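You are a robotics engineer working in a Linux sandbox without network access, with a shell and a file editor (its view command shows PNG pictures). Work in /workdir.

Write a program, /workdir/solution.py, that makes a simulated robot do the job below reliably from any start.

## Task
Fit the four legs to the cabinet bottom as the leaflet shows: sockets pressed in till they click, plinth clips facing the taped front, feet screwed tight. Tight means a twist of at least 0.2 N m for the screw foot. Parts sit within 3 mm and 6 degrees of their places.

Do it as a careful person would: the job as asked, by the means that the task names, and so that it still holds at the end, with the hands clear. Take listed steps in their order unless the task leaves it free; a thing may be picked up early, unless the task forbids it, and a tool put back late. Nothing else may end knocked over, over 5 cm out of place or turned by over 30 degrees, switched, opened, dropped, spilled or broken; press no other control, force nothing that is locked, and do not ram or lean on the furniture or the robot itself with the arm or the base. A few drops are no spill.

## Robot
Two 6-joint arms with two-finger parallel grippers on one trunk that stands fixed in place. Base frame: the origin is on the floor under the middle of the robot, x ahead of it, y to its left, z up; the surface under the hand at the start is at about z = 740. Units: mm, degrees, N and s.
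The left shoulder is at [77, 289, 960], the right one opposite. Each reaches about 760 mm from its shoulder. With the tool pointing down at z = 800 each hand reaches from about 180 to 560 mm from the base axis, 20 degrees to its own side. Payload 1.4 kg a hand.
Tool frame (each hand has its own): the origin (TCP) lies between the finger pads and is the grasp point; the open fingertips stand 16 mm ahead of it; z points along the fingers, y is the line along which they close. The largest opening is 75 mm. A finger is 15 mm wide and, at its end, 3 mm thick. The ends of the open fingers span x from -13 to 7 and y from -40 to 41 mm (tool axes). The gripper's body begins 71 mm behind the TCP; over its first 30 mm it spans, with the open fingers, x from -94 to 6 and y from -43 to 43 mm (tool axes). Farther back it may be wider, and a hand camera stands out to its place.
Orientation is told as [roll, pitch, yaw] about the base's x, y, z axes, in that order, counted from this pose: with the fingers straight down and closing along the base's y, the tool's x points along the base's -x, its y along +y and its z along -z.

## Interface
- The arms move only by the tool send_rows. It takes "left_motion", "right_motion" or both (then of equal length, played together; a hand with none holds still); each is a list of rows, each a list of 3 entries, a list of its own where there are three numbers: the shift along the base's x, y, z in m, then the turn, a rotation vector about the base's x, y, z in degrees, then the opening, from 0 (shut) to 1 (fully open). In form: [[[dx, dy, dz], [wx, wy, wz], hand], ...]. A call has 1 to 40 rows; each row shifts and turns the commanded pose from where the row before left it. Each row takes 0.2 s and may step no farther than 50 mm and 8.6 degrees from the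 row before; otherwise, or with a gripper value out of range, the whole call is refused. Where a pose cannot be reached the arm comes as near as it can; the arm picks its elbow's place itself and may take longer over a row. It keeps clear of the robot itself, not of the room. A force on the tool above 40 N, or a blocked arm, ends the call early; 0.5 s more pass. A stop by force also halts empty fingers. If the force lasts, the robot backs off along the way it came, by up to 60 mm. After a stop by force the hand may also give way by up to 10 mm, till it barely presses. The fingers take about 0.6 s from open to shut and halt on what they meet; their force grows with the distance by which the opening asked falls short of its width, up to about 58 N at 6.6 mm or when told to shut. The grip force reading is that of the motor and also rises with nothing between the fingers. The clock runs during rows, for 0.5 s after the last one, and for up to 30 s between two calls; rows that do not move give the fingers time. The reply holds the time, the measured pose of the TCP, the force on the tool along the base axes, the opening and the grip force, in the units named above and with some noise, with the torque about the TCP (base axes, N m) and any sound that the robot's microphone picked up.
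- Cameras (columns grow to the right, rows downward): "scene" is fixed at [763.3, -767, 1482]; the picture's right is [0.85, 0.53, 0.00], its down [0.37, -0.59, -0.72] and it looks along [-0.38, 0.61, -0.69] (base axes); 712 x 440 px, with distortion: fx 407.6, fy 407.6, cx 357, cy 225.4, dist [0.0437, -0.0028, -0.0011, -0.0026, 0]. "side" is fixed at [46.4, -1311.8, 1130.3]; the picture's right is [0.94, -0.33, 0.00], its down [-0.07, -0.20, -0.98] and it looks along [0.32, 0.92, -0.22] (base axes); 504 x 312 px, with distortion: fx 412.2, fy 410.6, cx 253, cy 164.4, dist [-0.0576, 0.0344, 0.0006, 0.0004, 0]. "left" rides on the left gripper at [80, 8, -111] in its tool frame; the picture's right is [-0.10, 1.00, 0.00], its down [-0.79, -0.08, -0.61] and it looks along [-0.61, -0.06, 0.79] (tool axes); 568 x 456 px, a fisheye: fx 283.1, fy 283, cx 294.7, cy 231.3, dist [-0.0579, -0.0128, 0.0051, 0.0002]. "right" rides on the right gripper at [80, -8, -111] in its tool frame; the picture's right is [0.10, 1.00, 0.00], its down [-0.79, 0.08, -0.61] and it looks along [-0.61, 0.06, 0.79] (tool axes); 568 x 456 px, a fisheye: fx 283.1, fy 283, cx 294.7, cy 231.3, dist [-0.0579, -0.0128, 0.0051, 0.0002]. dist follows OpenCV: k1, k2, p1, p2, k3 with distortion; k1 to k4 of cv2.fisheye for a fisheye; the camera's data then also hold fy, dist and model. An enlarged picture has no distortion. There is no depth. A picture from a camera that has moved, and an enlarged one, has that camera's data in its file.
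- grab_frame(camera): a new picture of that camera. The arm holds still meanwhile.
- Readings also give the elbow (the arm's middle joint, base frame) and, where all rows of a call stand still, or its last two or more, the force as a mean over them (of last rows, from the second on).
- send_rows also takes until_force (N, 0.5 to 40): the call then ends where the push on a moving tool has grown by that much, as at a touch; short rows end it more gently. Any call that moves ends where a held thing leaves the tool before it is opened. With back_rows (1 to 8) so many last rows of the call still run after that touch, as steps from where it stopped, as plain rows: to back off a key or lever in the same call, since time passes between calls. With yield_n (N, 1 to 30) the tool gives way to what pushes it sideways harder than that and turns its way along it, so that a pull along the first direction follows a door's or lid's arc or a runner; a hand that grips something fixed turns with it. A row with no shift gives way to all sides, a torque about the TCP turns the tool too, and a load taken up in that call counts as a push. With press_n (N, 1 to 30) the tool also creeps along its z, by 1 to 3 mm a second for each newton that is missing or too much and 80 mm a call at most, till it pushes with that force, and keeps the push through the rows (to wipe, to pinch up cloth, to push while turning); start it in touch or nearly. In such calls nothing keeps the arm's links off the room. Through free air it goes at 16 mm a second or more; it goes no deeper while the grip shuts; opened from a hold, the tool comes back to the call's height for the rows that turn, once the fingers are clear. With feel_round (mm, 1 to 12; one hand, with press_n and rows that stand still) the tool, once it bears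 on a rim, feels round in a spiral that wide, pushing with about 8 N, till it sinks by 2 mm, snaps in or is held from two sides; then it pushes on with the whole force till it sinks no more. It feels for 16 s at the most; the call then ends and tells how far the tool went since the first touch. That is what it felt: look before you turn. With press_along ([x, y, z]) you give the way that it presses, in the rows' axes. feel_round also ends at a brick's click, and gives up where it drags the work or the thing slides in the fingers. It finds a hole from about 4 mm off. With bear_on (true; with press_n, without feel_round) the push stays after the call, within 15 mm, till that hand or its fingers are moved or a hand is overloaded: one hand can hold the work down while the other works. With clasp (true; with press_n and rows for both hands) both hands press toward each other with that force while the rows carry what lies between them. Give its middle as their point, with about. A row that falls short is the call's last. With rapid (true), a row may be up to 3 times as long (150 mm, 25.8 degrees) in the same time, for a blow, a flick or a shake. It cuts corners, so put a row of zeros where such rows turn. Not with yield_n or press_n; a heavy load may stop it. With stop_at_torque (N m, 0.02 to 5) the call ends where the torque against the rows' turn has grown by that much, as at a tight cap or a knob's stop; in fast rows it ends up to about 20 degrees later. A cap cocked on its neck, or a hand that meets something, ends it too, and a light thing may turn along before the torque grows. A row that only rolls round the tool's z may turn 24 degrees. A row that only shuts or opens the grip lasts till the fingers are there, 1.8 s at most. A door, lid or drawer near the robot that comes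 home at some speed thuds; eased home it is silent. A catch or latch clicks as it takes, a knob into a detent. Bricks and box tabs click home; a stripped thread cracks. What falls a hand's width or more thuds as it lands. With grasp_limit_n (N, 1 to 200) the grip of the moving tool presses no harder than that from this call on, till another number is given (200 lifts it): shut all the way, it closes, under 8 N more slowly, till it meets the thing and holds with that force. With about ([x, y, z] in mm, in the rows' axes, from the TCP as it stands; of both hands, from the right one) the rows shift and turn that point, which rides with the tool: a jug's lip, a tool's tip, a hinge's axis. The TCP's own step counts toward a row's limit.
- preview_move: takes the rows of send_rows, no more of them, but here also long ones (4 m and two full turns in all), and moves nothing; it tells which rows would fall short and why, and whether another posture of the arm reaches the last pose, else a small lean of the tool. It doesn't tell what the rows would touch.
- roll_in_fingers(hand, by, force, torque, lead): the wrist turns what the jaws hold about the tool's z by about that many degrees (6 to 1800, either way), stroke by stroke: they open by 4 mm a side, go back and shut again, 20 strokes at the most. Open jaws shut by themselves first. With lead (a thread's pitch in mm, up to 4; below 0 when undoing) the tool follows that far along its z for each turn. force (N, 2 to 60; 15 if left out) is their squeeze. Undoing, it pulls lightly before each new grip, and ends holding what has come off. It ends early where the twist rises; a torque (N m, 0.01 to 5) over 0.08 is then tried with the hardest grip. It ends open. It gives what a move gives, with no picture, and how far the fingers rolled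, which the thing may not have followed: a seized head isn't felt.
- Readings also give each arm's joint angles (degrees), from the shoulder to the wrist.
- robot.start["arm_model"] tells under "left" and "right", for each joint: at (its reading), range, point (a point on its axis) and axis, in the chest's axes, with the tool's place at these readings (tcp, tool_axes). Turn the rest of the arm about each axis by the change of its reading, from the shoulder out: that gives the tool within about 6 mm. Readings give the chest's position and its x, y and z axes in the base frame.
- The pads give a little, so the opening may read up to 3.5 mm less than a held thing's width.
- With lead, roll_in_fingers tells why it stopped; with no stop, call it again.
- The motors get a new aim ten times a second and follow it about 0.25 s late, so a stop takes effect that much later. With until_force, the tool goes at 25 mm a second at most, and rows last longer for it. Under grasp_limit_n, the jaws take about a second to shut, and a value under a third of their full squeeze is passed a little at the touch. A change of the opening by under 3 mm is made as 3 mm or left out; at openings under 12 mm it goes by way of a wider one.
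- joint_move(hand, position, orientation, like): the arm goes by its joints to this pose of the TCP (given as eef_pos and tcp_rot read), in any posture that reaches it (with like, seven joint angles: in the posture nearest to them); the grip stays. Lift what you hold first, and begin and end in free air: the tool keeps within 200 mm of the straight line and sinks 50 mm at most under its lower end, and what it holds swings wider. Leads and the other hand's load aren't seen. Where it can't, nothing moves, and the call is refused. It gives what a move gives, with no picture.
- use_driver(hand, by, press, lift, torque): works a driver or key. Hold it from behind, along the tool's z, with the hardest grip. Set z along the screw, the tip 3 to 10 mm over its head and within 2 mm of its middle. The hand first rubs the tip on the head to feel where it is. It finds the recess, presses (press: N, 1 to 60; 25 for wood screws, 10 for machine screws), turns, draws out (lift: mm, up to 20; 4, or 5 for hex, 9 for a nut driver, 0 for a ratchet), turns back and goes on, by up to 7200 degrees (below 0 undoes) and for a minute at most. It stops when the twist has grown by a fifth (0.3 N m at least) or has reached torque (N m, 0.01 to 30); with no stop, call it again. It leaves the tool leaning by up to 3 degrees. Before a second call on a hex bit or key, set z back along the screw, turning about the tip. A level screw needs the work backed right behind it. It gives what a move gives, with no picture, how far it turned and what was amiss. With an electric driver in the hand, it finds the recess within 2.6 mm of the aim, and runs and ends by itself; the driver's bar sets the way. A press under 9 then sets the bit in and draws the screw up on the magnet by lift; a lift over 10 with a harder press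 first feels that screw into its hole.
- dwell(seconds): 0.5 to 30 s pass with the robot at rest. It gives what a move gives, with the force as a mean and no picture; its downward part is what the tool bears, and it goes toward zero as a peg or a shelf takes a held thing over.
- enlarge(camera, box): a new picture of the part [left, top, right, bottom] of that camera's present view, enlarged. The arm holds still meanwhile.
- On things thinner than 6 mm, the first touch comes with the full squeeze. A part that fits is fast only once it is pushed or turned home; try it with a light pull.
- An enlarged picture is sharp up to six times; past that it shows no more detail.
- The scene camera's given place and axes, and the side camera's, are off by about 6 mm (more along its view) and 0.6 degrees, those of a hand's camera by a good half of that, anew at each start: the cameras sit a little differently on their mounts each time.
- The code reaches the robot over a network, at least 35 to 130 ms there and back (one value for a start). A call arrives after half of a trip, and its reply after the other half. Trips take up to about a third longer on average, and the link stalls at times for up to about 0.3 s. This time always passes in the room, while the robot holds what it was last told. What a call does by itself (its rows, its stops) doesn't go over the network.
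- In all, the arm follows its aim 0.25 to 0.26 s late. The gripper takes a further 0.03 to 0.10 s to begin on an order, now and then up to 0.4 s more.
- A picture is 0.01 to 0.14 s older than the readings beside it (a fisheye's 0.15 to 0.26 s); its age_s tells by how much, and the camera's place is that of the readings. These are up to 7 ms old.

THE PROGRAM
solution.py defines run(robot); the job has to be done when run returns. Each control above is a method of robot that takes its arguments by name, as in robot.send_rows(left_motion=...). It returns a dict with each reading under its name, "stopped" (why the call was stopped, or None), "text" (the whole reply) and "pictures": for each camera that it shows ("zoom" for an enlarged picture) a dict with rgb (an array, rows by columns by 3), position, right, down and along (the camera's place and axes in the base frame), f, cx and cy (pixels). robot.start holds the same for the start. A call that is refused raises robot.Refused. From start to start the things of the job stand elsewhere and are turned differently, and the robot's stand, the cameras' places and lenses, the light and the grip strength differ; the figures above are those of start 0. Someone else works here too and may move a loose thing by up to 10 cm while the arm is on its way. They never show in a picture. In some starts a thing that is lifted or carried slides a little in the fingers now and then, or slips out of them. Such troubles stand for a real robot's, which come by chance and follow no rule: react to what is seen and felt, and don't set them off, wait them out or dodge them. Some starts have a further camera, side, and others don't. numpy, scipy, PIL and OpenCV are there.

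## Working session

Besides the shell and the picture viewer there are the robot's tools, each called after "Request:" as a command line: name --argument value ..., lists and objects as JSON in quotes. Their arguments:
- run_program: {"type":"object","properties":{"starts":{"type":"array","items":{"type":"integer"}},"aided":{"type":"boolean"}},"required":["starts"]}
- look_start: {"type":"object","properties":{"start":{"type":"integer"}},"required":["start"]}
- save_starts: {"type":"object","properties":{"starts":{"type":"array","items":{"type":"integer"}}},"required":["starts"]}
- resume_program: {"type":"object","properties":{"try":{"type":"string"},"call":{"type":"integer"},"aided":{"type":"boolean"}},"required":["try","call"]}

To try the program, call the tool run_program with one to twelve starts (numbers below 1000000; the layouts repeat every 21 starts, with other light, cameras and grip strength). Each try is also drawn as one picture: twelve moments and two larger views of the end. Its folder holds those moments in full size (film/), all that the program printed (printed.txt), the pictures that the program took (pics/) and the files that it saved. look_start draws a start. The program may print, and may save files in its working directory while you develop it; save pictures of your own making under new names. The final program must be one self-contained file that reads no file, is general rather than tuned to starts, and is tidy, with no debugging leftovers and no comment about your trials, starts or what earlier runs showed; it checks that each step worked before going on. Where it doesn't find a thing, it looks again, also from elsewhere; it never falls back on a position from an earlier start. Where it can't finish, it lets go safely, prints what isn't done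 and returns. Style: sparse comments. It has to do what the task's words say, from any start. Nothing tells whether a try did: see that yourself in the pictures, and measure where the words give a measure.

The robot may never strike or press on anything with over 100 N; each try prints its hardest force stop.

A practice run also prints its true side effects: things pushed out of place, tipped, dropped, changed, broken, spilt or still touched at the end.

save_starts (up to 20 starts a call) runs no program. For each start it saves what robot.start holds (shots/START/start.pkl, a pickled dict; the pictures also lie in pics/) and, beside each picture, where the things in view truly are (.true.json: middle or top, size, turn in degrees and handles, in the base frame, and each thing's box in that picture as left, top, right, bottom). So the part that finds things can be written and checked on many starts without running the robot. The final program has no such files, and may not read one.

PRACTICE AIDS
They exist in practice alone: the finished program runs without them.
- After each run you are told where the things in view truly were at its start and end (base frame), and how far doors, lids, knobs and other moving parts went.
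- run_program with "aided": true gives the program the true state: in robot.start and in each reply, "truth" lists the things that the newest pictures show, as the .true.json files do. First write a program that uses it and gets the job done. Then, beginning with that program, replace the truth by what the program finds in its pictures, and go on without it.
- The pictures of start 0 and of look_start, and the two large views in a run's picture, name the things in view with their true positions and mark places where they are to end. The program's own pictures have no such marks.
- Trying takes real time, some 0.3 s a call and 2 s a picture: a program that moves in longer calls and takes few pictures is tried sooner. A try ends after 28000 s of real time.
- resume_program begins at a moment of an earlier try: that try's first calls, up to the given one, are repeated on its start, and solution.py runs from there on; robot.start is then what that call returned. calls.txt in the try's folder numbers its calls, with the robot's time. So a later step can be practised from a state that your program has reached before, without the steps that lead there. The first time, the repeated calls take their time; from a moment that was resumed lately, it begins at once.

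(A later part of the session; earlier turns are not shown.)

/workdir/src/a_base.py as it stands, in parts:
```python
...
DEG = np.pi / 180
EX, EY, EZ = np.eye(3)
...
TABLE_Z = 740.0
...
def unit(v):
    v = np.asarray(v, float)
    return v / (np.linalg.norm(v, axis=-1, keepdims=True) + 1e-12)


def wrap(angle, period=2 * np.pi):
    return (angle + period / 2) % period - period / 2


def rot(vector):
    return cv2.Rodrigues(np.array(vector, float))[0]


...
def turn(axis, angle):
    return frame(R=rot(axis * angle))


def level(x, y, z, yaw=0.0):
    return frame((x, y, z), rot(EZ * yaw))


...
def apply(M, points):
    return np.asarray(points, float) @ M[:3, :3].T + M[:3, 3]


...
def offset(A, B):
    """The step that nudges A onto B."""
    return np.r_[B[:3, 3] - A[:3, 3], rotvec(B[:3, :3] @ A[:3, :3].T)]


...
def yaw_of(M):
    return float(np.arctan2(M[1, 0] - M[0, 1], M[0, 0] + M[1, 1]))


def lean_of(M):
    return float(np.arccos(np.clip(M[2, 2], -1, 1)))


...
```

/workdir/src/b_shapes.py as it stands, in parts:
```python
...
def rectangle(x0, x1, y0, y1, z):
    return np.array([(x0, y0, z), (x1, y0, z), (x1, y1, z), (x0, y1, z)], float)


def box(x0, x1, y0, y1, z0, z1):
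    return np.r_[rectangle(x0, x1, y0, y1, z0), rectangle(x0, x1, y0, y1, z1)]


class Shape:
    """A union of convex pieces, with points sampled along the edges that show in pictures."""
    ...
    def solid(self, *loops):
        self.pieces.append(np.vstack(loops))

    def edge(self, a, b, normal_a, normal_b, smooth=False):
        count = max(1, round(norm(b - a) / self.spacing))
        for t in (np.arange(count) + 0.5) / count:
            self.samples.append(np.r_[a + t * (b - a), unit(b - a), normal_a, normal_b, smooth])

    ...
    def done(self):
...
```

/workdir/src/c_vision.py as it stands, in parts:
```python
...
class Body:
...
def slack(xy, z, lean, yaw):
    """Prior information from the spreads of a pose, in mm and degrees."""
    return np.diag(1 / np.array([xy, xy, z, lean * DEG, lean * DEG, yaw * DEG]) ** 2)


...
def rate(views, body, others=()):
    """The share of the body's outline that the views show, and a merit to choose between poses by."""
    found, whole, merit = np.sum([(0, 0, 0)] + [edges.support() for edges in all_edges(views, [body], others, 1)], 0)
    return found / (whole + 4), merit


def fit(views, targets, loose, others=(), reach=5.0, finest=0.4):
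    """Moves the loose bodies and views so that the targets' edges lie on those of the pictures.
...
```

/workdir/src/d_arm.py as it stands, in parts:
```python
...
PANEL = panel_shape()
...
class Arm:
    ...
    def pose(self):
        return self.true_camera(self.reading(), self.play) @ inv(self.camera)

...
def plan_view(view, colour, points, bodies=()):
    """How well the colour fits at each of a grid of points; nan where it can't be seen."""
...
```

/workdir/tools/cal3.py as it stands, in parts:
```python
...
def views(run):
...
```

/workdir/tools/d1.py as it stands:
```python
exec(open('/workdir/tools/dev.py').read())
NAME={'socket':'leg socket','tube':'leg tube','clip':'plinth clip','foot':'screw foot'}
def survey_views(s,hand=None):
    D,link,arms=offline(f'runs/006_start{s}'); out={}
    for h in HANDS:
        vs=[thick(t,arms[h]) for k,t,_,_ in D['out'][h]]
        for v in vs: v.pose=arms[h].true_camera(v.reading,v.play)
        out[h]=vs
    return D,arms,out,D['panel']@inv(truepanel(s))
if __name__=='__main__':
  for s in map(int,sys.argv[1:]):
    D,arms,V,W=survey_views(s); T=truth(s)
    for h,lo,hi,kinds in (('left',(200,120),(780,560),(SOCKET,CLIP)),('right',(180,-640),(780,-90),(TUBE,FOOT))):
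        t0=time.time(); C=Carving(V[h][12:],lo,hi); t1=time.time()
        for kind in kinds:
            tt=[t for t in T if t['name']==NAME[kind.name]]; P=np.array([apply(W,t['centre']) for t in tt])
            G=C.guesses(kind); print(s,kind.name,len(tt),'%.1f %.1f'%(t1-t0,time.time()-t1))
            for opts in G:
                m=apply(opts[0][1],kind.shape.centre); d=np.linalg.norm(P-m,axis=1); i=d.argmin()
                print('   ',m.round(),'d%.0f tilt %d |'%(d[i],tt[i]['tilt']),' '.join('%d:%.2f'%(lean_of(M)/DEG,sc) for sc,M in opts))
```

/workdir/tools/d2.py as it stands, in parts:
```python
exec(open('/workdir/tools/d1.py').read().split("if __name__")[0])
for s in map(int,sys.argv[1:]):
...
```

View /workdir/v/a.png

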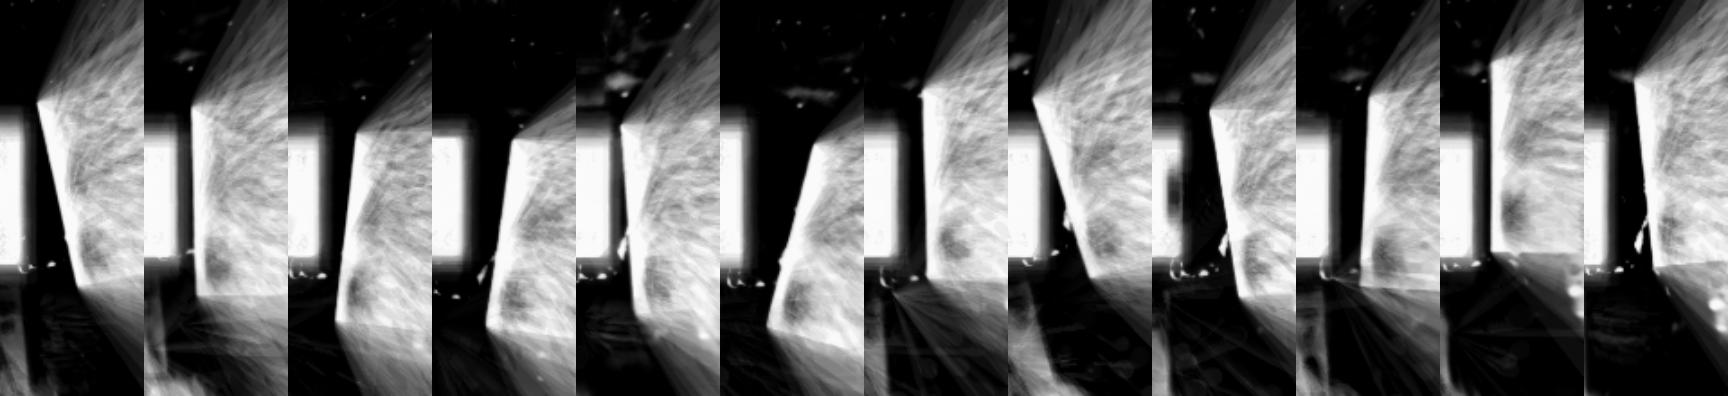

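```bash
cd /workdir && cat >> src/e_find.py <<'EOF'
def find_leaflet(views, panel):
    """The middle of the leaflet's lower edge, with x pointing away from its face; it stands beyond the panel."""
    cell, facing = 4.0, level(*panel.pose[:2, 3], TABLE_Z, wrap(yaw_of(panel.pose), np.pi / 2))
    xs, ys = np.arange(100, 440, cell), np.arange(-480, 480, cell)
    grid = apply(facing, np.stack([*np.meshgrid(xs, ys), np.zeros((len(ys), len(xs)))], -1))
    maps = np.array([plan_view(view, 'white', grid) for view in views])
    white = np.float32(np.nansum(maps, 0) / (np.isfinite(maps).sum(0) + 0.5))
    patch = np.stack(np.meshgrid(*[np.arange(-62, 63) * cell] * 2), -1)
    best = (-np.inf, None)
    for yaw in np.arange(-36, 37, 1.5) * DEG:
        x, y = np.moveaxis(patch @ rot(EZ * yaw)[:2, :2], -1, 0)
        strip = (abs(x) < 16) * np.where((x > 0) & (abs(y) < 210), 1, -1.0 * (abs(y) < 240))
        score = cv2.filter2D(white, -1, np.float32(strip), borderType=cv2.BORDER_CONSTANT) * (xs > 165)
        row, column = np.unravel_index(score.argmax(), score.shape)
        if score[row, column] > best[0]:
            best = (score[row, column], facing @ level(xs[column], ys[row], 0, yaw))
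    return best[1]


EOF
cat > tools/l2.py <<'EOF'
exec(open('/workdir/tools/d1.py').read().split("if __name__")[0])
def leaflet_shape(w=420,h=297):
    s=Shape('white',8.0); s.solid(box(0,h,-w/2,w/2,-2,0)); top=rectangle(0,h,-w/2,w/2,0)
    for a,b in zip(top,np.roll(top,-1,0)): s.edge(a,b,EZ,unit(np.cross(b-a,EZ)))
    return s.done()
for s in (0,1,4,5,7,8,11,13,14,17,18,19):
    D,arms,V,W=survey_views(s); views=V['left']+V['right']; pan=Body(PANEL,D['panel']); t0=time.time()
    F=find_leaflet(views,pan); t1=time.time(); best=[]
    if s in (0,4,7,13):
      for a in (55,65,75):
        B=Body(leaflet_shape(),F@turn(EY,-a*DEG)); fit(views[::2],[B],{B:slack(8,3,8,3)},reach=14,finest=1); best.append((round(rate(views[::2],B)[0],2),round(lean_of(B.pose)/DEG,1),offset(F,B.pose)[:3].round().tolist()))
    print(s,F[:2,3].round(),round(yaw_of(F)/DEG),'%.1fs'%(t1-t0),best); pickle.dump(F,open(f'runs/006_start{s}/leaflet.pkl','wb'))
EOF
python3 tools/l2.py
```

```text
0 [677.  -7.] 4 0.5s [(np.float64(0.6), 54.5, [-6.0, 2.0, 6.0]), (np.float64(0.92), 61.2, [-2.0, 1.0, 4.0]), (np.float64(0.92), 61.2, [-2.0, 2.0, 4.0])]
1 [676. -75.] -4 0.5s []
4 [684. -66.] 4 0.5s [(np.float64(0.58), 53.8, [-7.0, 9.0, 6.0]), (np.float64(0.95), 61.2, [-4.0, 9.0, 5.0]), (np.float64(0.95), 61.2, [-4.0, 9.0, 5.0])]
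5 [764.  36.] 6 0.5s []
7 [759. -46.] 7 0.5s [(np.float64(0.57), 54.0, [-5.0, -1.0, 6.0]), (np.float64(0.92), 61.3, [-2.0, -0.0, 4.0]), (np.float64(0.92), 61.3, [-2.0, -0.0, 4.0])]
8 [726.  12.] -7 0.5s []
11 [754.  63.] -4 0.5s []
13 [751.  17.] 6 0.5s [(np.float64(0.54), 54.6, [-7.0, 0.0, 6.0]), (np.float64(0.92), 61.3, [-4.0, -0.0, 4.0]), (np.float64(0.91), 61.3, [-4.0, -0.0, 4.0])]
14 [641.   3.] 7 0.5s []
17 [788.  13.] -5 0.5s []
18 [740.  16.] 0 0.5s []
19 [654.  51.] 10 0.5s []
```

```bash
cd /workdir; ls; ls src tools runs; cat mk.sh; wc -l src/*.py
```

```text
__pycache__
mk.sh
pics
runs
shots
solution.py
src
start0
tools
v
runs:
002_start0
003_start0
004_start0
004_start10
005_start0
006_start0
006_start1
006_start11
006_start13
006_start14
006_start17
006_start18
006_start19
006_start4
006_start5
006_start7
006_start8
007_start0
008_start0
009_start0
010_start0
011_start0
012_start0
013_start0
014_start0
015_start0

src:
a_base.py
b_shapes.py
c_vision.py
d_arm.py
devlog.py
e1.py
e2.py
e3.py
e4.py
e5.py
e6.py
e7.py
e8.py
e9.py
e_find.py
f_plan.py
kin0.py

tools:
c1.py
cal1.py
cal2.py
cal3.py
cal4.py
d1.py
d2.py
d2.sh
d3.py
dev.py
f1.py
f2.py
f3.py
f4.py
f5.py
f6.py
j1.py
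j2.py
l1.py
l2.py
lag.py
mont.py
p1.py
p2.py
p3.py
p4.py
recal.py
shapefit.py
t1.py
util.py
v1.py
#!/bin/bash
cd /workdir; if [ -z "$1" ]; then cat src/[a-z]_*.py > solution.py; else cat src/[a-z]_*.py src/devlog.py src/$1.py > solution.py; fi; python3 -m py_compile solution.py
  106 src/a_base.py
  198 src/b_shapes.py
  246 src/c_vision.py
  387 src/d_arm.py
   35 src/devlog.py
   27 src/e1.py
   39 src/e2.py
   39 src/e3.py
   26 src/e4.py
   40 src/e5.py
   61 src/e6.py
   34 src/e7.py
   39 src/e8.py
   45 src/e9.py
  206 src/e_find.py
  245 src/f_plan.py
   36 src/kin0.py
 1809 total
```

```bash
cd /workdir; cat src/a_base.py src/b_shapes.py
```

```text
"""Fits four legs to a cabinet bottom: sockets, tubes, plinth clips, then feet.

Both arms are first calibrated by looking at the panel. Parts are found by fitting their
shapes to the hand cameras' pictures; a small planner chooses grasps, and set-downs where a
part has to change hands or be turned. Units: mm and radians; DEG marks degrees.
"""
import heapq
import itertools

import cv2
import numpy as np
from scipy.spatial import ConvexHull
from scipy.spatial.transform import Rotation

DEG = np.pi / 180
EX, EY, EZ = np.eye(3)
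HANDS = ('left', 'right')
TABLE_Z = 740.0
BOARD_Z = TABLE_Z + 9
PANEL_Z = TABLE_Z + 18
LEGS = [(-92, -104), (92, -104), (-92, 104), (92, 104)]
TOOL_DOWN = np.diag([-1.0, 1.0, -1.0])


class Trouble(Exception):
    """A step did not work out as planned."""


# ---------------------------------------------------------------- poses

def norm(v):
    return float(np.linalg.norm(v))


def dot(a, b):
    return (a * b).sum(-1)


def unit(v):
    v = np.asarray(v, float)
    return v / (np.linalg.norm(v, axis=-1, keepdims=True) + 1e-12)


def wrap(angle, period=2 * np.pi):
    return (angle + period / 2) % period - period / 2


def rot(vector):
    return cv2.Rodrigues(np.array(vector, float))[0]


def rotvec(R):
    return Rotation.from_matrix(R).as_rotvec()


def frame(p=(0, 0, 0), R=None):
    M = np.eye(4)
    M[:3, 3] = p
    if R is not None:
        M[:3, :3] = R
    return M


def turn(axis, angle):
    return frame(R=rot(axis * angle))


def level(x, y, z, yaw=0.0):
    return frame((x, y, z), rot(EZ * yaw))


def inv(M):
    return frame(-M[:3, :3].T @ M[:3, 3], M[:3, :3].T)


def apply(M, points):
    return np.asarray(points, float) @ M[:3, :3].T + M[:3, 3]


def nudge(M, step):
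    """M shifted and turned about its own origin, in the outer frame's axes."""
    return frame(M[:3, 3] + step[:3], rot(step[3:]) @ M[:3, :3])


def offset(A, B):
    """The step that nudges A onto B."""
    return np.r_[B[:3, 3] - A[:3, 3], rotvec(B[:3, :3] @ A[:3, :3].T)]


def raised(M, dz):
    return frame(M[:3, 3] + EZ * dz, M[:3, :3])


def yaw_of(M):
    return float(np.arctan2(M[1, 0] - M[0, 1], M[0, 0] + M[1, 1]))


def lean_of(M):
    return float(np.arccos(np.clip(M[2, 2], -1, 1)))


def tool_pose(p, heading, tilt):
    """Fingers down, then leaned by tilt toward the heading, with the camera behind them."""
    return frame(p, rot(EZ * heading) @ rot(-EY * tilt) @ TOOL_DOWN)


# ---------------------------------------------------------------- shapes

def circle(r, z, n=40, phase=0.0):
    a = phase + np.arange(n) * 2 * np.pi / n
    return np.c_[r * np.cos(a), r * np.sin(a), np.full(n, float(z))]


def hexagon(across, z):
    """Two of the flats face along x."""
    return circle(across / np.sqrt(3), z, 6, 30 * DEG)


def rounded(width, depth, r, z):
    points = []
    for k, (sx, sy) in enumerate(((1, 1), (-1, 1), (-1, -1), (1, -1))):
        for a in (k + np.linspace(0, 1, 5)) * np.pi / 2:
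            points.append((sx * (width / 2 - r) + r * np.cos(a), sy * (depth / 2 - r) + r * np.sin(a), z))
    return np.array(points)


def rectangle(x0, x1, y0, y1, z):
    return np.array([(x0, y0, z), (x1, y0, z), (x1, y1, z), (x0, y1, z)], float)


def box(x0, x1, y0, y1, z0, z1):
    return np.r_[rectangle(x0, x1, y0, y1, z0), rectangle(x0, x1, y0, y1, z1)]


class Shape:
    """A union of convex pieces, with points sampled along the edges that show in pictures."""

    def __init__(self, colour=None, spacing=2.5):
        self.colour, self.spacing = colour, spacing
        self.pieces, self.samples = [], []

    def solid(self, *loops):
        self.pieces.append(np.vstack(loops))

    def edge(self, a, b, normal_a, normal_b, smooth=False):
        count = max(1, round(norm(b - a) / self.spacing))
        for t in (np.arange(count) + 0.5) / count:
            self.samples.append(np.r_[a + t * (b - a), unit(b - a), normal_a, normal_b, smooth])

    def skin(self, loops, first=True, last=True):
        """Edges of the surface through these loops; first and last close it with flat caps."""
        loops = list(loops)
        if first:
            loops.insert(0, 0 * loops[0] + loops[0].mean(0))
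        if last:
            loops.append(0 * loops[-1] + loops[-1].mean(0))
        L = np.array(loops)
        N = np.roll(L, -1, 1)
        normals = unit(np.cross(N[1:] - L[:-1], L[1:] - N[:-1]))
        for i, j in np.ndindex(normals.shape[:2]):
            bend = normals[i, j] @ normals[i, j - 1]
            if bend < 0.9999:
                self.edge(L[i, j], L[i + 1, j], normals[i, j - 1], normals[i, j], bend > 0.7)
            if i:
                self.edge(L[i, j], N[i, j], normals[i - 1, j], normals[i, j], normals[i - 1, j] @ normals[i, j] > 0.95)

    def done(self):
        planes, self.firsts = [], []
        for piece in self.pieces:
            self.firsts.append(sum(map(len, planes)))
            equations = ConvexHull(piece).equations
            planes.append(equations[np.unique(equations.round(4), axis=0, return_index=True)[1]])
        self.planes = np.vstack(planes)
        self.corners = np.vstack(self.pieces)
        self.centre = (self.corners.min(0) + self.corners.max(0)) / 2
        self.radius = np.linalg.norm(self.corners - self.centre, axis=1).max()
        if self.samples:
            S = np.array(self.samples)
            S = S[self.distance(S[:, :3]) > -0.3]
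            self.points, self.tangents, self.normal_a, self.normal_b = (S[:, i:i + 3] for i in (0, 3, 6, 9))
            self.smooth = S[:, 12] > 0
        return self

    def distance(self, points):
        """A lower bound of each point's distance to the shape; negative inside."""
        d = points @ self.planes[:, :3].T + self.planes[:, 3]
        return np.maximum.reduceat(d, self.firsts, axis=-1).min(-1)

    def hides(self, eye, points, grow=0.0):
        """Which of the sight lines from eye to the points run through the shape."""
        rays = points - eye
        out = np.zeros(len(points), bool)
        t = np.clip(rays @ (self.centre - eye) / (rays ** 2).sum(1), 0, 1)
        near = np.linalg.norm(eye + rays * t[:, None] - self.centre, axis=1) < self.radius + abs(grow)
        if near.any():
            slope = rays[near] @ self.planes[:, :3].T + 1e-12
            t = (grow - self.planes[:, :3] @ eye - self.planes[:, 3]) / slope
            enter = np.maximum.reduceat(np.where(slope < 0, t, 0), self.firsts, axis=1)
            leave = np.minimum.reduceat(np.where(slope > 0, t, 1), self.firsts, axis=1)
            out[near] = (np.maximum(enter, 0) < np.minimum(leave, 1)).any(1)
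        return out

    def filling(self, step):
        """Grid points inside the shape."""
        lo, hi = self.corners.min(0), self.corners.max(0)
        axes = [np.linspace(a + 1, b - 1, max(2, int((b - a) / step) + 1)) for a, b in zip(lo, hi)]
        grid = np.stack(np.meshgrid(*axes), -1).reshape(-1, 3)
        return grid[self.distance(grid) < 0]


def socket_shape():
    """Origin under the flange; the dowels lie along y."""
    s = Shape('black')
    plate = [rounded(52, 66, 7.8, 0), rounded(52, 66, 7.8, 2.8), rounded(51.2, 65.2, 7.4, 3.2)]
    s.solid(*plate)
    s.skin(plate)
    collar = [hexagon(38.1, 3.2), hexagon(38.1, 27), hexagon(29.8, 27), hexagon(26.8, 25.5), hexagon(26.8, 3.2)]
    s.skin(collar, False, False)
    for j in range(6):
        s.solid(*[loop[[j - 1, j]] for loop in collar])
    for y in (-16, 16):
        dowel = [circle(r, z, 16) + (0, y, 0) for r, z in ((2.8, -10), (3.8, -8.5), (3.8, 0))]
        s.solid(*dowel)
        s.skin(dowel, True, False)
    return s.done()


def tube_shape():
    """Origin at the hexagonal end."""
    s = Shape('grey')
    spigot = [hexagon(23.4, 0), hexagon(26.1, 1.5), hexagon(26.1, 24.5)]
    s.solid(*spigot)
    s.skin(spigot, True, False)
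    s.solid(circle(16, 24.5, 20), circle(16, 78, 20))
    s.solid(circle(14, 78, 20), circle(14, 96, 20))
    s.skin([circle(16, 24.5), circle(16, 78), circle(14.1, 78), circle(14.1, 94), circle(13.1, 96)])
    return s.done()


def foot_shape():
    """Origin at the mouth of the neck."""
    s = Shape('black')
    profile = [(18.7, 0), (18.7, 27), (27.8, 34), (28.6, 34), (28.6, 44)]
    for i in (0, 1, 3):
        s.solid(circle(*profile[i], 20), circle(*profile[i + 1], 20))
    s.skin([circle(r, z) for r, z in profile])
    return s.done()


def clip_shape():
    """Origin under the middle of the ring; the plate faces -y."""
    s = Shape('orange')
    wall = np.array([(16.7, 0), (20.7, 0), (20.7, 20), (16.7, 20)])
    loops = [np.c_[wall[:, 0] * np.cos(a), wall[:, 0] * np.sin(a), wall[:, 1]] for a in np.linspace(420, 120, 31) * DEG]
    s.skin(loops)
    for i in range(0, 30, 3):
        s.solid(loops[i], loops[i + 1], loops[i + 2], loops[i + 3])
    for x, y0, y1 in ((7, -28, -18), (21.9, -31.9, -27.9)):
        s.solid(box(-x, x, y0, y1, 0, 20))
        s.skin([rectangle(-x, x, y0, y1, 0), rectangle(-x, x, y0, y1, 20)])
    return s.done()


def panel_shape():
    """Origin in the middle of the top; the tape lies toward -y."""
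    s = Shape('white', 6.0)
    s.solid(box(-132, 132, -150, 150, -18, 0))
    top = rectangle(-132, 132, -149, 150, 0)
    for a, b in zip(top, np.roll(top, -1, 0)):
        outward = unit(np.cross(b - a, EZ))
        s.edge(a, b, EZ, outward)
        s.edge(a - 18 * EZ, b - 18 * EZ, outward, -EZ)
    holes = [circle(4, 0, 16) + (x, y + d, 0) for (x, y), d in itertools.product(LEGS, (-16, 16))]
    for loop in [rectangle(-50, 50, -144, -120, 0)] + holes:
        for a, b in zip(loop, np.roll(loop, -1, 0)):
            s.edge(a, b, EZ, unit(EZ - 0.01 * unit(np.cross(b - a, EZ))))
    return s.done()


# z, far edge in x, and the inner and outer face's distance from the pad
FINGER_SECTIONS = [(-74, -94, 4, 28), (-51.5, -94, 4.1, 23), (-35.1, -54.2, 3.1, 16.2), (-17.5, -33.7, 1, 8.9),
                   (-7.5, -24.7, 0.5, 6.3), (5.5, -13.1, 0, 4.3), (13.5, -5.3, 0, 2.8)]


def finger_shape(sides, gap=0.0):
    """Fingers in tool axes, with their pads this far apart."""
    s = Shape('black')
    for side in sides:
        loops = [rectangle(x, 6, *sorted((side * (gap / 2 + inner), side * (gap / 2 + outer))), z)
                 for z, x, inner, outer in FINGER_SECTIONS]
        for pair in zip(loops, loops[1:]):
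            s.solid(*pair)
        s.skin(loops[2:], False, True)
    return s.done()


def palm_shape():
    s = Shape()
    s.solid(box(-96, 7, -45, 45, -87, -61))
    s.solid(box(-94, -70, -25, 25, -112, -87))
    s.solid(circle(31, -87, 12) - EX * 44, circle(31, -200, 12) - EX * 44)
    return s.done()
```

```bash
cd /workdir; cat src/c_vision.py
```

```text
# ---------------------------------------------------------------- pictures

def camera_pose(picture):
    u, _, vt = np.linalg.svd(np.array([picture['right'], picture['down'], picture['along']], float).T)
    return frame(picture['position'], u @ vt)


def ramp(x, lo, hi):
    return np.clip((x - lo) / (hi - lo), 0, 1)


class Body:
    def __init__(self, shape, pose):
        self.shape, self.pose = shape, pose


class View:
    """A picture, the camera's pose, and the bodies that ride with the camera (in its frame)."""

    def __init__(self, picture, pose, gain=(1, 1, 1), riders=()):
        self.pose, self.riders = pose, list(riders)
        self.focal = np.array([picture['f'], picture.get('fy', picture['f'])], float)
        self.centre = np.array([picture['cx'], picture['cy']], float)
        self.model, self.dist = picture.get('model'), picture.get('dist')
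        self.raw = np.asarray(picture['rgb'])
        self.size = np.array(self.raw.shape[1::-1])
        self.balance(gain)

    def balance(self, gain):
        self.rgb = cv2.GaussianBlur(self.raw.astype(np.float32), (0, 0), 0.7) * np.float32(gain)
        red, green, blue = self.rgb[::4, ::4].transpose(2, 0, 1)
        wood = (red > 1.2 * blue + 4) & (red < 1.6 * green) & (red > green)
        self.wood = float(np.percentile(green[wood], 70)) if wood.mean() > 0.03 else 0.65 * float(np.percentile(green, 85))

    def pixels(self, X):
        """Pixels of points given in the camera's frame."""
        if self.model == 'fisheye':
            r = np.hypot(X[..., 0], X[..., 1]) + 1e-9
            a = np.arctan2(r, X[..., 2])
            k, a2 = self.dist, a * a
            u = X[..., :2] * (a * (1 + a2 * (k[0] + a2 * (k[1] + a2 * (k[2] + a2 * k[3])))) / r)[..., None]
        else:
            u = X[..., :2] / np.maximum(X[..., 2:], 1e-3)
        return u * self.focal + self.centre

    def project(self, points):
        """Pixels of base-frame points, and which of them lie in the picture."""
        X = apply(inv(self.pose), points)
        uv = self.pixels(X)
        ahead = X[..., 2] > 0.45 * np.linalg.norm(X, axis=-1)
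        return uv, ahead & (uv > 3).all(-1) & (uv < self.size - 4).all(-1)

    def colours(self, uv, image=None):
        uv = uv.astype(np.float32)
        return cv2.remap(self.rgb if image is None else image, uv[..., 0], uv[..., 1], cv2.INTER_LINEAR,
                         borderMode=cv2.BORDER_REPLICATE)

    def likeness(self, rgb, colour):
        """How well each colour fits the named one, from 0 to 1."""
        red, green, blue = np.moveaxis(rgb, -1, 0)
        warm = (red - blue) / (red + blue + 12)
        light = green / self.wood
        if colour == 'orange':
            return ramp((red - green) / (red + green + 10), 0.19, 0.28)
        if colour == 'yellow':
            return ramp((np.minimum(red, green) - blue) / (green + 10), 0.35, 0.5) * ramp(green / (red + 1), 0.9, 0.98)
        if colour == 'white':
            return ramp(warm, 0.14, 0.07) * ramp(light, 0.75, 1.05)
        plain = ramp(warm + 0.17 * light, 0.27, 0.19) * ramp(warm, -0.26, -0.17)
        if colour == 'grey':
            return plain * ramp(light, 0.08, 0.2) * ramp(light, 1.5, 1.2)
        return np.maximum(ramp(light, 0.3, 0.18), plain * ramp(light, 0.65, 0.42))

    def placed(self, body):
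        return self.pose @ body.pose if body in self.riders else body.pose

    def hidden(self, points, bodies, but=None, grow=0.6):
        out = np.zeros(len(points), bool)
        for body in itertools.chain(self.riders, bodies):
            if body is not but:
                back = inv(self.placed(body))
                out |= body.shape.hides(apply(back, self.pose[:3, 3]), apply(back, points), grow)
        return out


class Edges:
    """The edges of one body as one view should show them, and what the picture has across each."""

    def __init__(self, view, body, others, reach):
        self.view, self.body = view, body
        shape, M = body.shape, view.placed(body)
        eye = apply(inv(M), view.pose[:3, 3])
        sight = unit(eye - shape.points)
        a, b = (sight * shape.normal_a).sum(1), (sight * shape.normal_b).sum(1)
        contour = a * b <= 0
        index = np.flatnonzero(contour | ((np.minimum(a, b) > 0.12) & ~shape.smooth))
        world = apply(M, shape.points[index])
        keep = view.project(world)[1] & ~shape.hides(eye, shape.points[index], -0.25)
        keep[keep] = ~view.hidden(world[keep], others, body)
        index = index[keep]
        self.count = len(index)
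        if not self.count:
            return
        self.points = P = shape.points[index]
        outward = unit(np.cross(shape.tangents[index], sight[index]))
        first, second = shape.normal_a[index], shape.normal_b[index]
        facing = second - first * dot(first, second)[:, None] if shape.colour == 'white' else first + second
        outward *= np.where((outward * facing).sum(1) < 0, -1, 1)[:, None]
        self.outer = contour[index] & ~shape.hides(eye, eye + (P + 0.8 * outward - eye) * 3)
        if shape.colour == 'white':
            self.outer = (second[:, 2] > 0.5) | (self.outer & (first[:, 2] > 0.5))
        self.shiny = ~shape.smooth[index] & np.any([(c > 0) & (c < 0.55) & (n @ M[2, :3] > 0.7)
                                                    for c, n in ((a[index], first), (b[index], second))], 0)
        self.uv, ahead, aside = view.project(apply(M, np.array([P, P + 0.1 * shape.tangents[index], P + 0.1 * outward])))[0]
        along = unit(ahead - self.uv)
        self.normal = along[:, ::-1] * (1, -1)
        self.normal *= np.where(((aside - self.uv) * self.normal).sum(1) < 0, -1, 1)[:, None]
        self.scale = float(np.median(np.linalg.norm(aside - self.uv, axis=1))) * 10
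        self.clear = np.minimum(1, np.linalg.norm(ahead - self.uv, axis=1) * 10 * shape.spacing / 2.5)
        self.measure(along, int(np.ceil(reach * self.scale)) + 5)

    def measure(self, along, half):
        view, colour = self.view, self.body.shape.colour
        self.steps = np.arange(-half, half + 1.0)
        line = self.uv[:, None] + self.steps[:, None] * self.normal[:, None]
        rgb = sum(view.colours(line + k * along[:, None]) for k in (-1, 0, 1)) / 3
        slope = np.gradient(rgb, axis=1)
        like = view.likeness(rgb, colour)
        inside, outside = np.roll(like, 3, 1), np.roll(like, -3, 1)
        size = np.linalg.norm(slope, axis=2) / 1.73
        if colour == 'white':
            size, gate = np.maximum(-slope[..., 2], 0), 0.3 + 0.7 * inside
        else:
            change = ramp(slope.sum(2), -1, 1) if colour == 'black' else 1 - 0.6 * np.minimum(inside, outside)
            gate = np.where(self.outer[:, None], (0.15 + 0.85 * inside) * (0.2 + 0.8 * change),
                            0.6 * np.minimum(inside, outside))
            if colour == 'black':
                gate[self.shiny] = np.maximum(gate, np.where(self.outer[:, None], 0.6, 0.6 * np.maximum(inside, outside)))[self.shiny]
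        before, after = np.roll(size, 1, 1), np.roll(size, -1, 1)
        peak = (size > before) & (size >= after) & (abs(self.steps) < half - 2)
        contrast = (size / (2.0 + 0.03 * rgb.mean(2))) ** 2
        self.strength = peak * gate * contrast / (1 + contrast) * (0.7 + 0.3 * size / (size.max(1, keepdims=True) + 1e-6))
        self.place = self.steps + peak * 0.5 * (after - before) / np.maximum(2 * size - before - after, 1e-6)

    def best_shift(self, reach):
        """The shift in the picture that lays most edges on something."""
        span = reach * self.scale
        step = max(1.0, span / 12)
        grid = np.arange(-span, span + 0.1, step)
        shifts = np.stack(np.meshgrid(grid, grid), -1).reshape(-1, 2)
        width = 2 * int(step + 0.7) + 1
        wide = cv2.blur(cv2.dilate(self.strength.astype(np.float32), np.ones((1, width))), (width, 1))
        columns = np.clip(np.rint(self.normal @ shifts.T - self.steps[0]).astype(int), 0, len(self.steps) - 1)
        votes = self.clear @ np.take_along_axis(wide, columns, 1)
        return shifts[np.argmax(votes * (1 - 0.1 * (shifts ** 2).sum(1) / span ** 2))]

    def match(self, window, shift=(0, 0)):
        expected = self.normal @ shift
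        self.window = max(window * self.scale, 1.2)
        merit = self.strength * np.exp(-0.5 * ((self.place - expected[:, None]) / self.window) ** 2)
        pick = (np.arange(self.count), merit.argmax(1))
        self.found = self.place[pick]
        self.weight = self.strength[pick] * (abs(self.found - expected) < 2.5 * self.window) * self.clear

    def linearise(self):
        """Residuals in pixels, and their slopes for steps of the body and of the camera."""
        view, M = self.view, self.view.placed(self.body)
        world = apply(M, self.points)
        X = apply(inv(view.pose), world)
        uv = view.pixels(np.array([X, X + 0.01 * EX, X + 0.01 * EY, X + 0.01 * EZ]))
        slope = ((uv[1:] - uv[0]) * self.normal).sum(2).T * 100
        residual = ((uv[0] - self.uv) * self.normal).sum(1) - self.found
        if self.body in view.riders:
            return residual, np.c_[slope, np.cross(X - self.body.pose[:3, 3], slope)], None
        slope = slope @ view.pose[:3, :3].T
        return (residual, np.c_[slope, np.cross(world - M[:3, 3], slope)],
                -np.c_[slope, np.cross(world - view.pose[:3, 3], slope)])

    def support(self):
        """The weight of the outline that lies on an edge of the picture, of the whole outline, and all edges' merit."""
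        near = np.exp(-0.5 * (self.place / max(0.9, 0.45 * self.scale)) ** 2)
        found = np.minimum(1, np.where(self.outer, 1.4, 2.2) * (self.strength * near).max(1))
        weight = self.clear * self.outer
        return weight @ found, weight.sum(), self.clear @ (found - 0.15)


def slack(xy, z, lean, yaw):
    """Prior information from the spreads of a pose, in mm and degrees."""
    return np.diag(1 / np.array([xy, xy, z, lean * DEG, lean * DEG, yaw * DEG]) ** 2)


def slack_along(R, shifts, turns):
    """The same, for spreads along and about the axes of R."""
    axes = np.kron(np.eye(2), R)
    return axes @ np.diag(1 / np.r_[shifts, np.array(turns) * DEG] ** 2) @ axes.T


def all_edges(views, targets, others, reach):
    riders = {body for view in views for body in view.riders}
    blockers = [body for body in dict.fromkeys([*targets, *others]) if body not in riders]
    sets = [Edges(view, body, blockers, reach) for view in views for body in targets
            if body in view.riders or body not in riders]
    return [edges for edges in sets if edges.count > 5]


def rate(views, body, others=()):
    """The share of the body's outline that the views show, and a merit to choose between poses by."""
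    found, whole, merit = np.sum([(0, 0, 0)] + [edges.support() for edges in all_edges(views, [body], others, 1)], 0)
    return found / (whole + 4), merit


def fit(views, targets, loose, others=(), reach=5.0, finest=0.4):
    """Moves the loose bodies and views so that the targets' edges lie on those of the pictures.

    loose maps each to its prior information. Returns the information of each after the fit.
    """
    index = {thing: slice(6 * i, 6 * i + 6) for i, thing in enumerate(loose)}
    first = {thing: thing.pose for thing in loose}
    windows = [reach * 0.4]
    while windows[-1] > finest * 1.01:
        windows.append(max(finest, windows[-1] * 0.55))
    for stage, window in enumerate(windows + [finest]):
        sets = all_edges(views, targets, others, reach * 1.3 if stage == 0 else window * 2.5)
        for edges in sets:
            edges.match(window, edges.best_shift(reach) if stage == 0 and reach > 1.5 else (0, 0))
        for step in range(4):
            H, g = np.zeros((6 * len(loose),) * 2), np.zeros(6 * len(loose))
            for thing, prior in loose.items():
                H[index[thing], index[thing]] = prior
                g[index[thing]] = prior @ offset(first[thing], thing.pose)
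            for edges in sets:
                residual, by_body, by_view = edges.linearise()
                width = edges.window * (4 if step == 0 and stage == 0 else 0.6)
                weight = edges.weight / (1 + (residual / width) ** 2) / (0.5 * edges.window) ** 2
                slopes = [(index[t], J) for t, J in ((edges.body, by_body), (edges.view, by_view))
                          if t in loose and J is not None]
                for rows, A in slopes:
                    g[rows] += A.T @ (weight * residual)
                    for columns, B in slopes:
                        H[rows, columns] += A.T @ (weight[:, None] * B)
            change = -np.linalg.solve(H, g)
            for thing in loose:
                thing.pose = nudge(thing.pose, change[index[thing]])
    return {thing: H[rows, rows] for thing, rows in index.items()}
```

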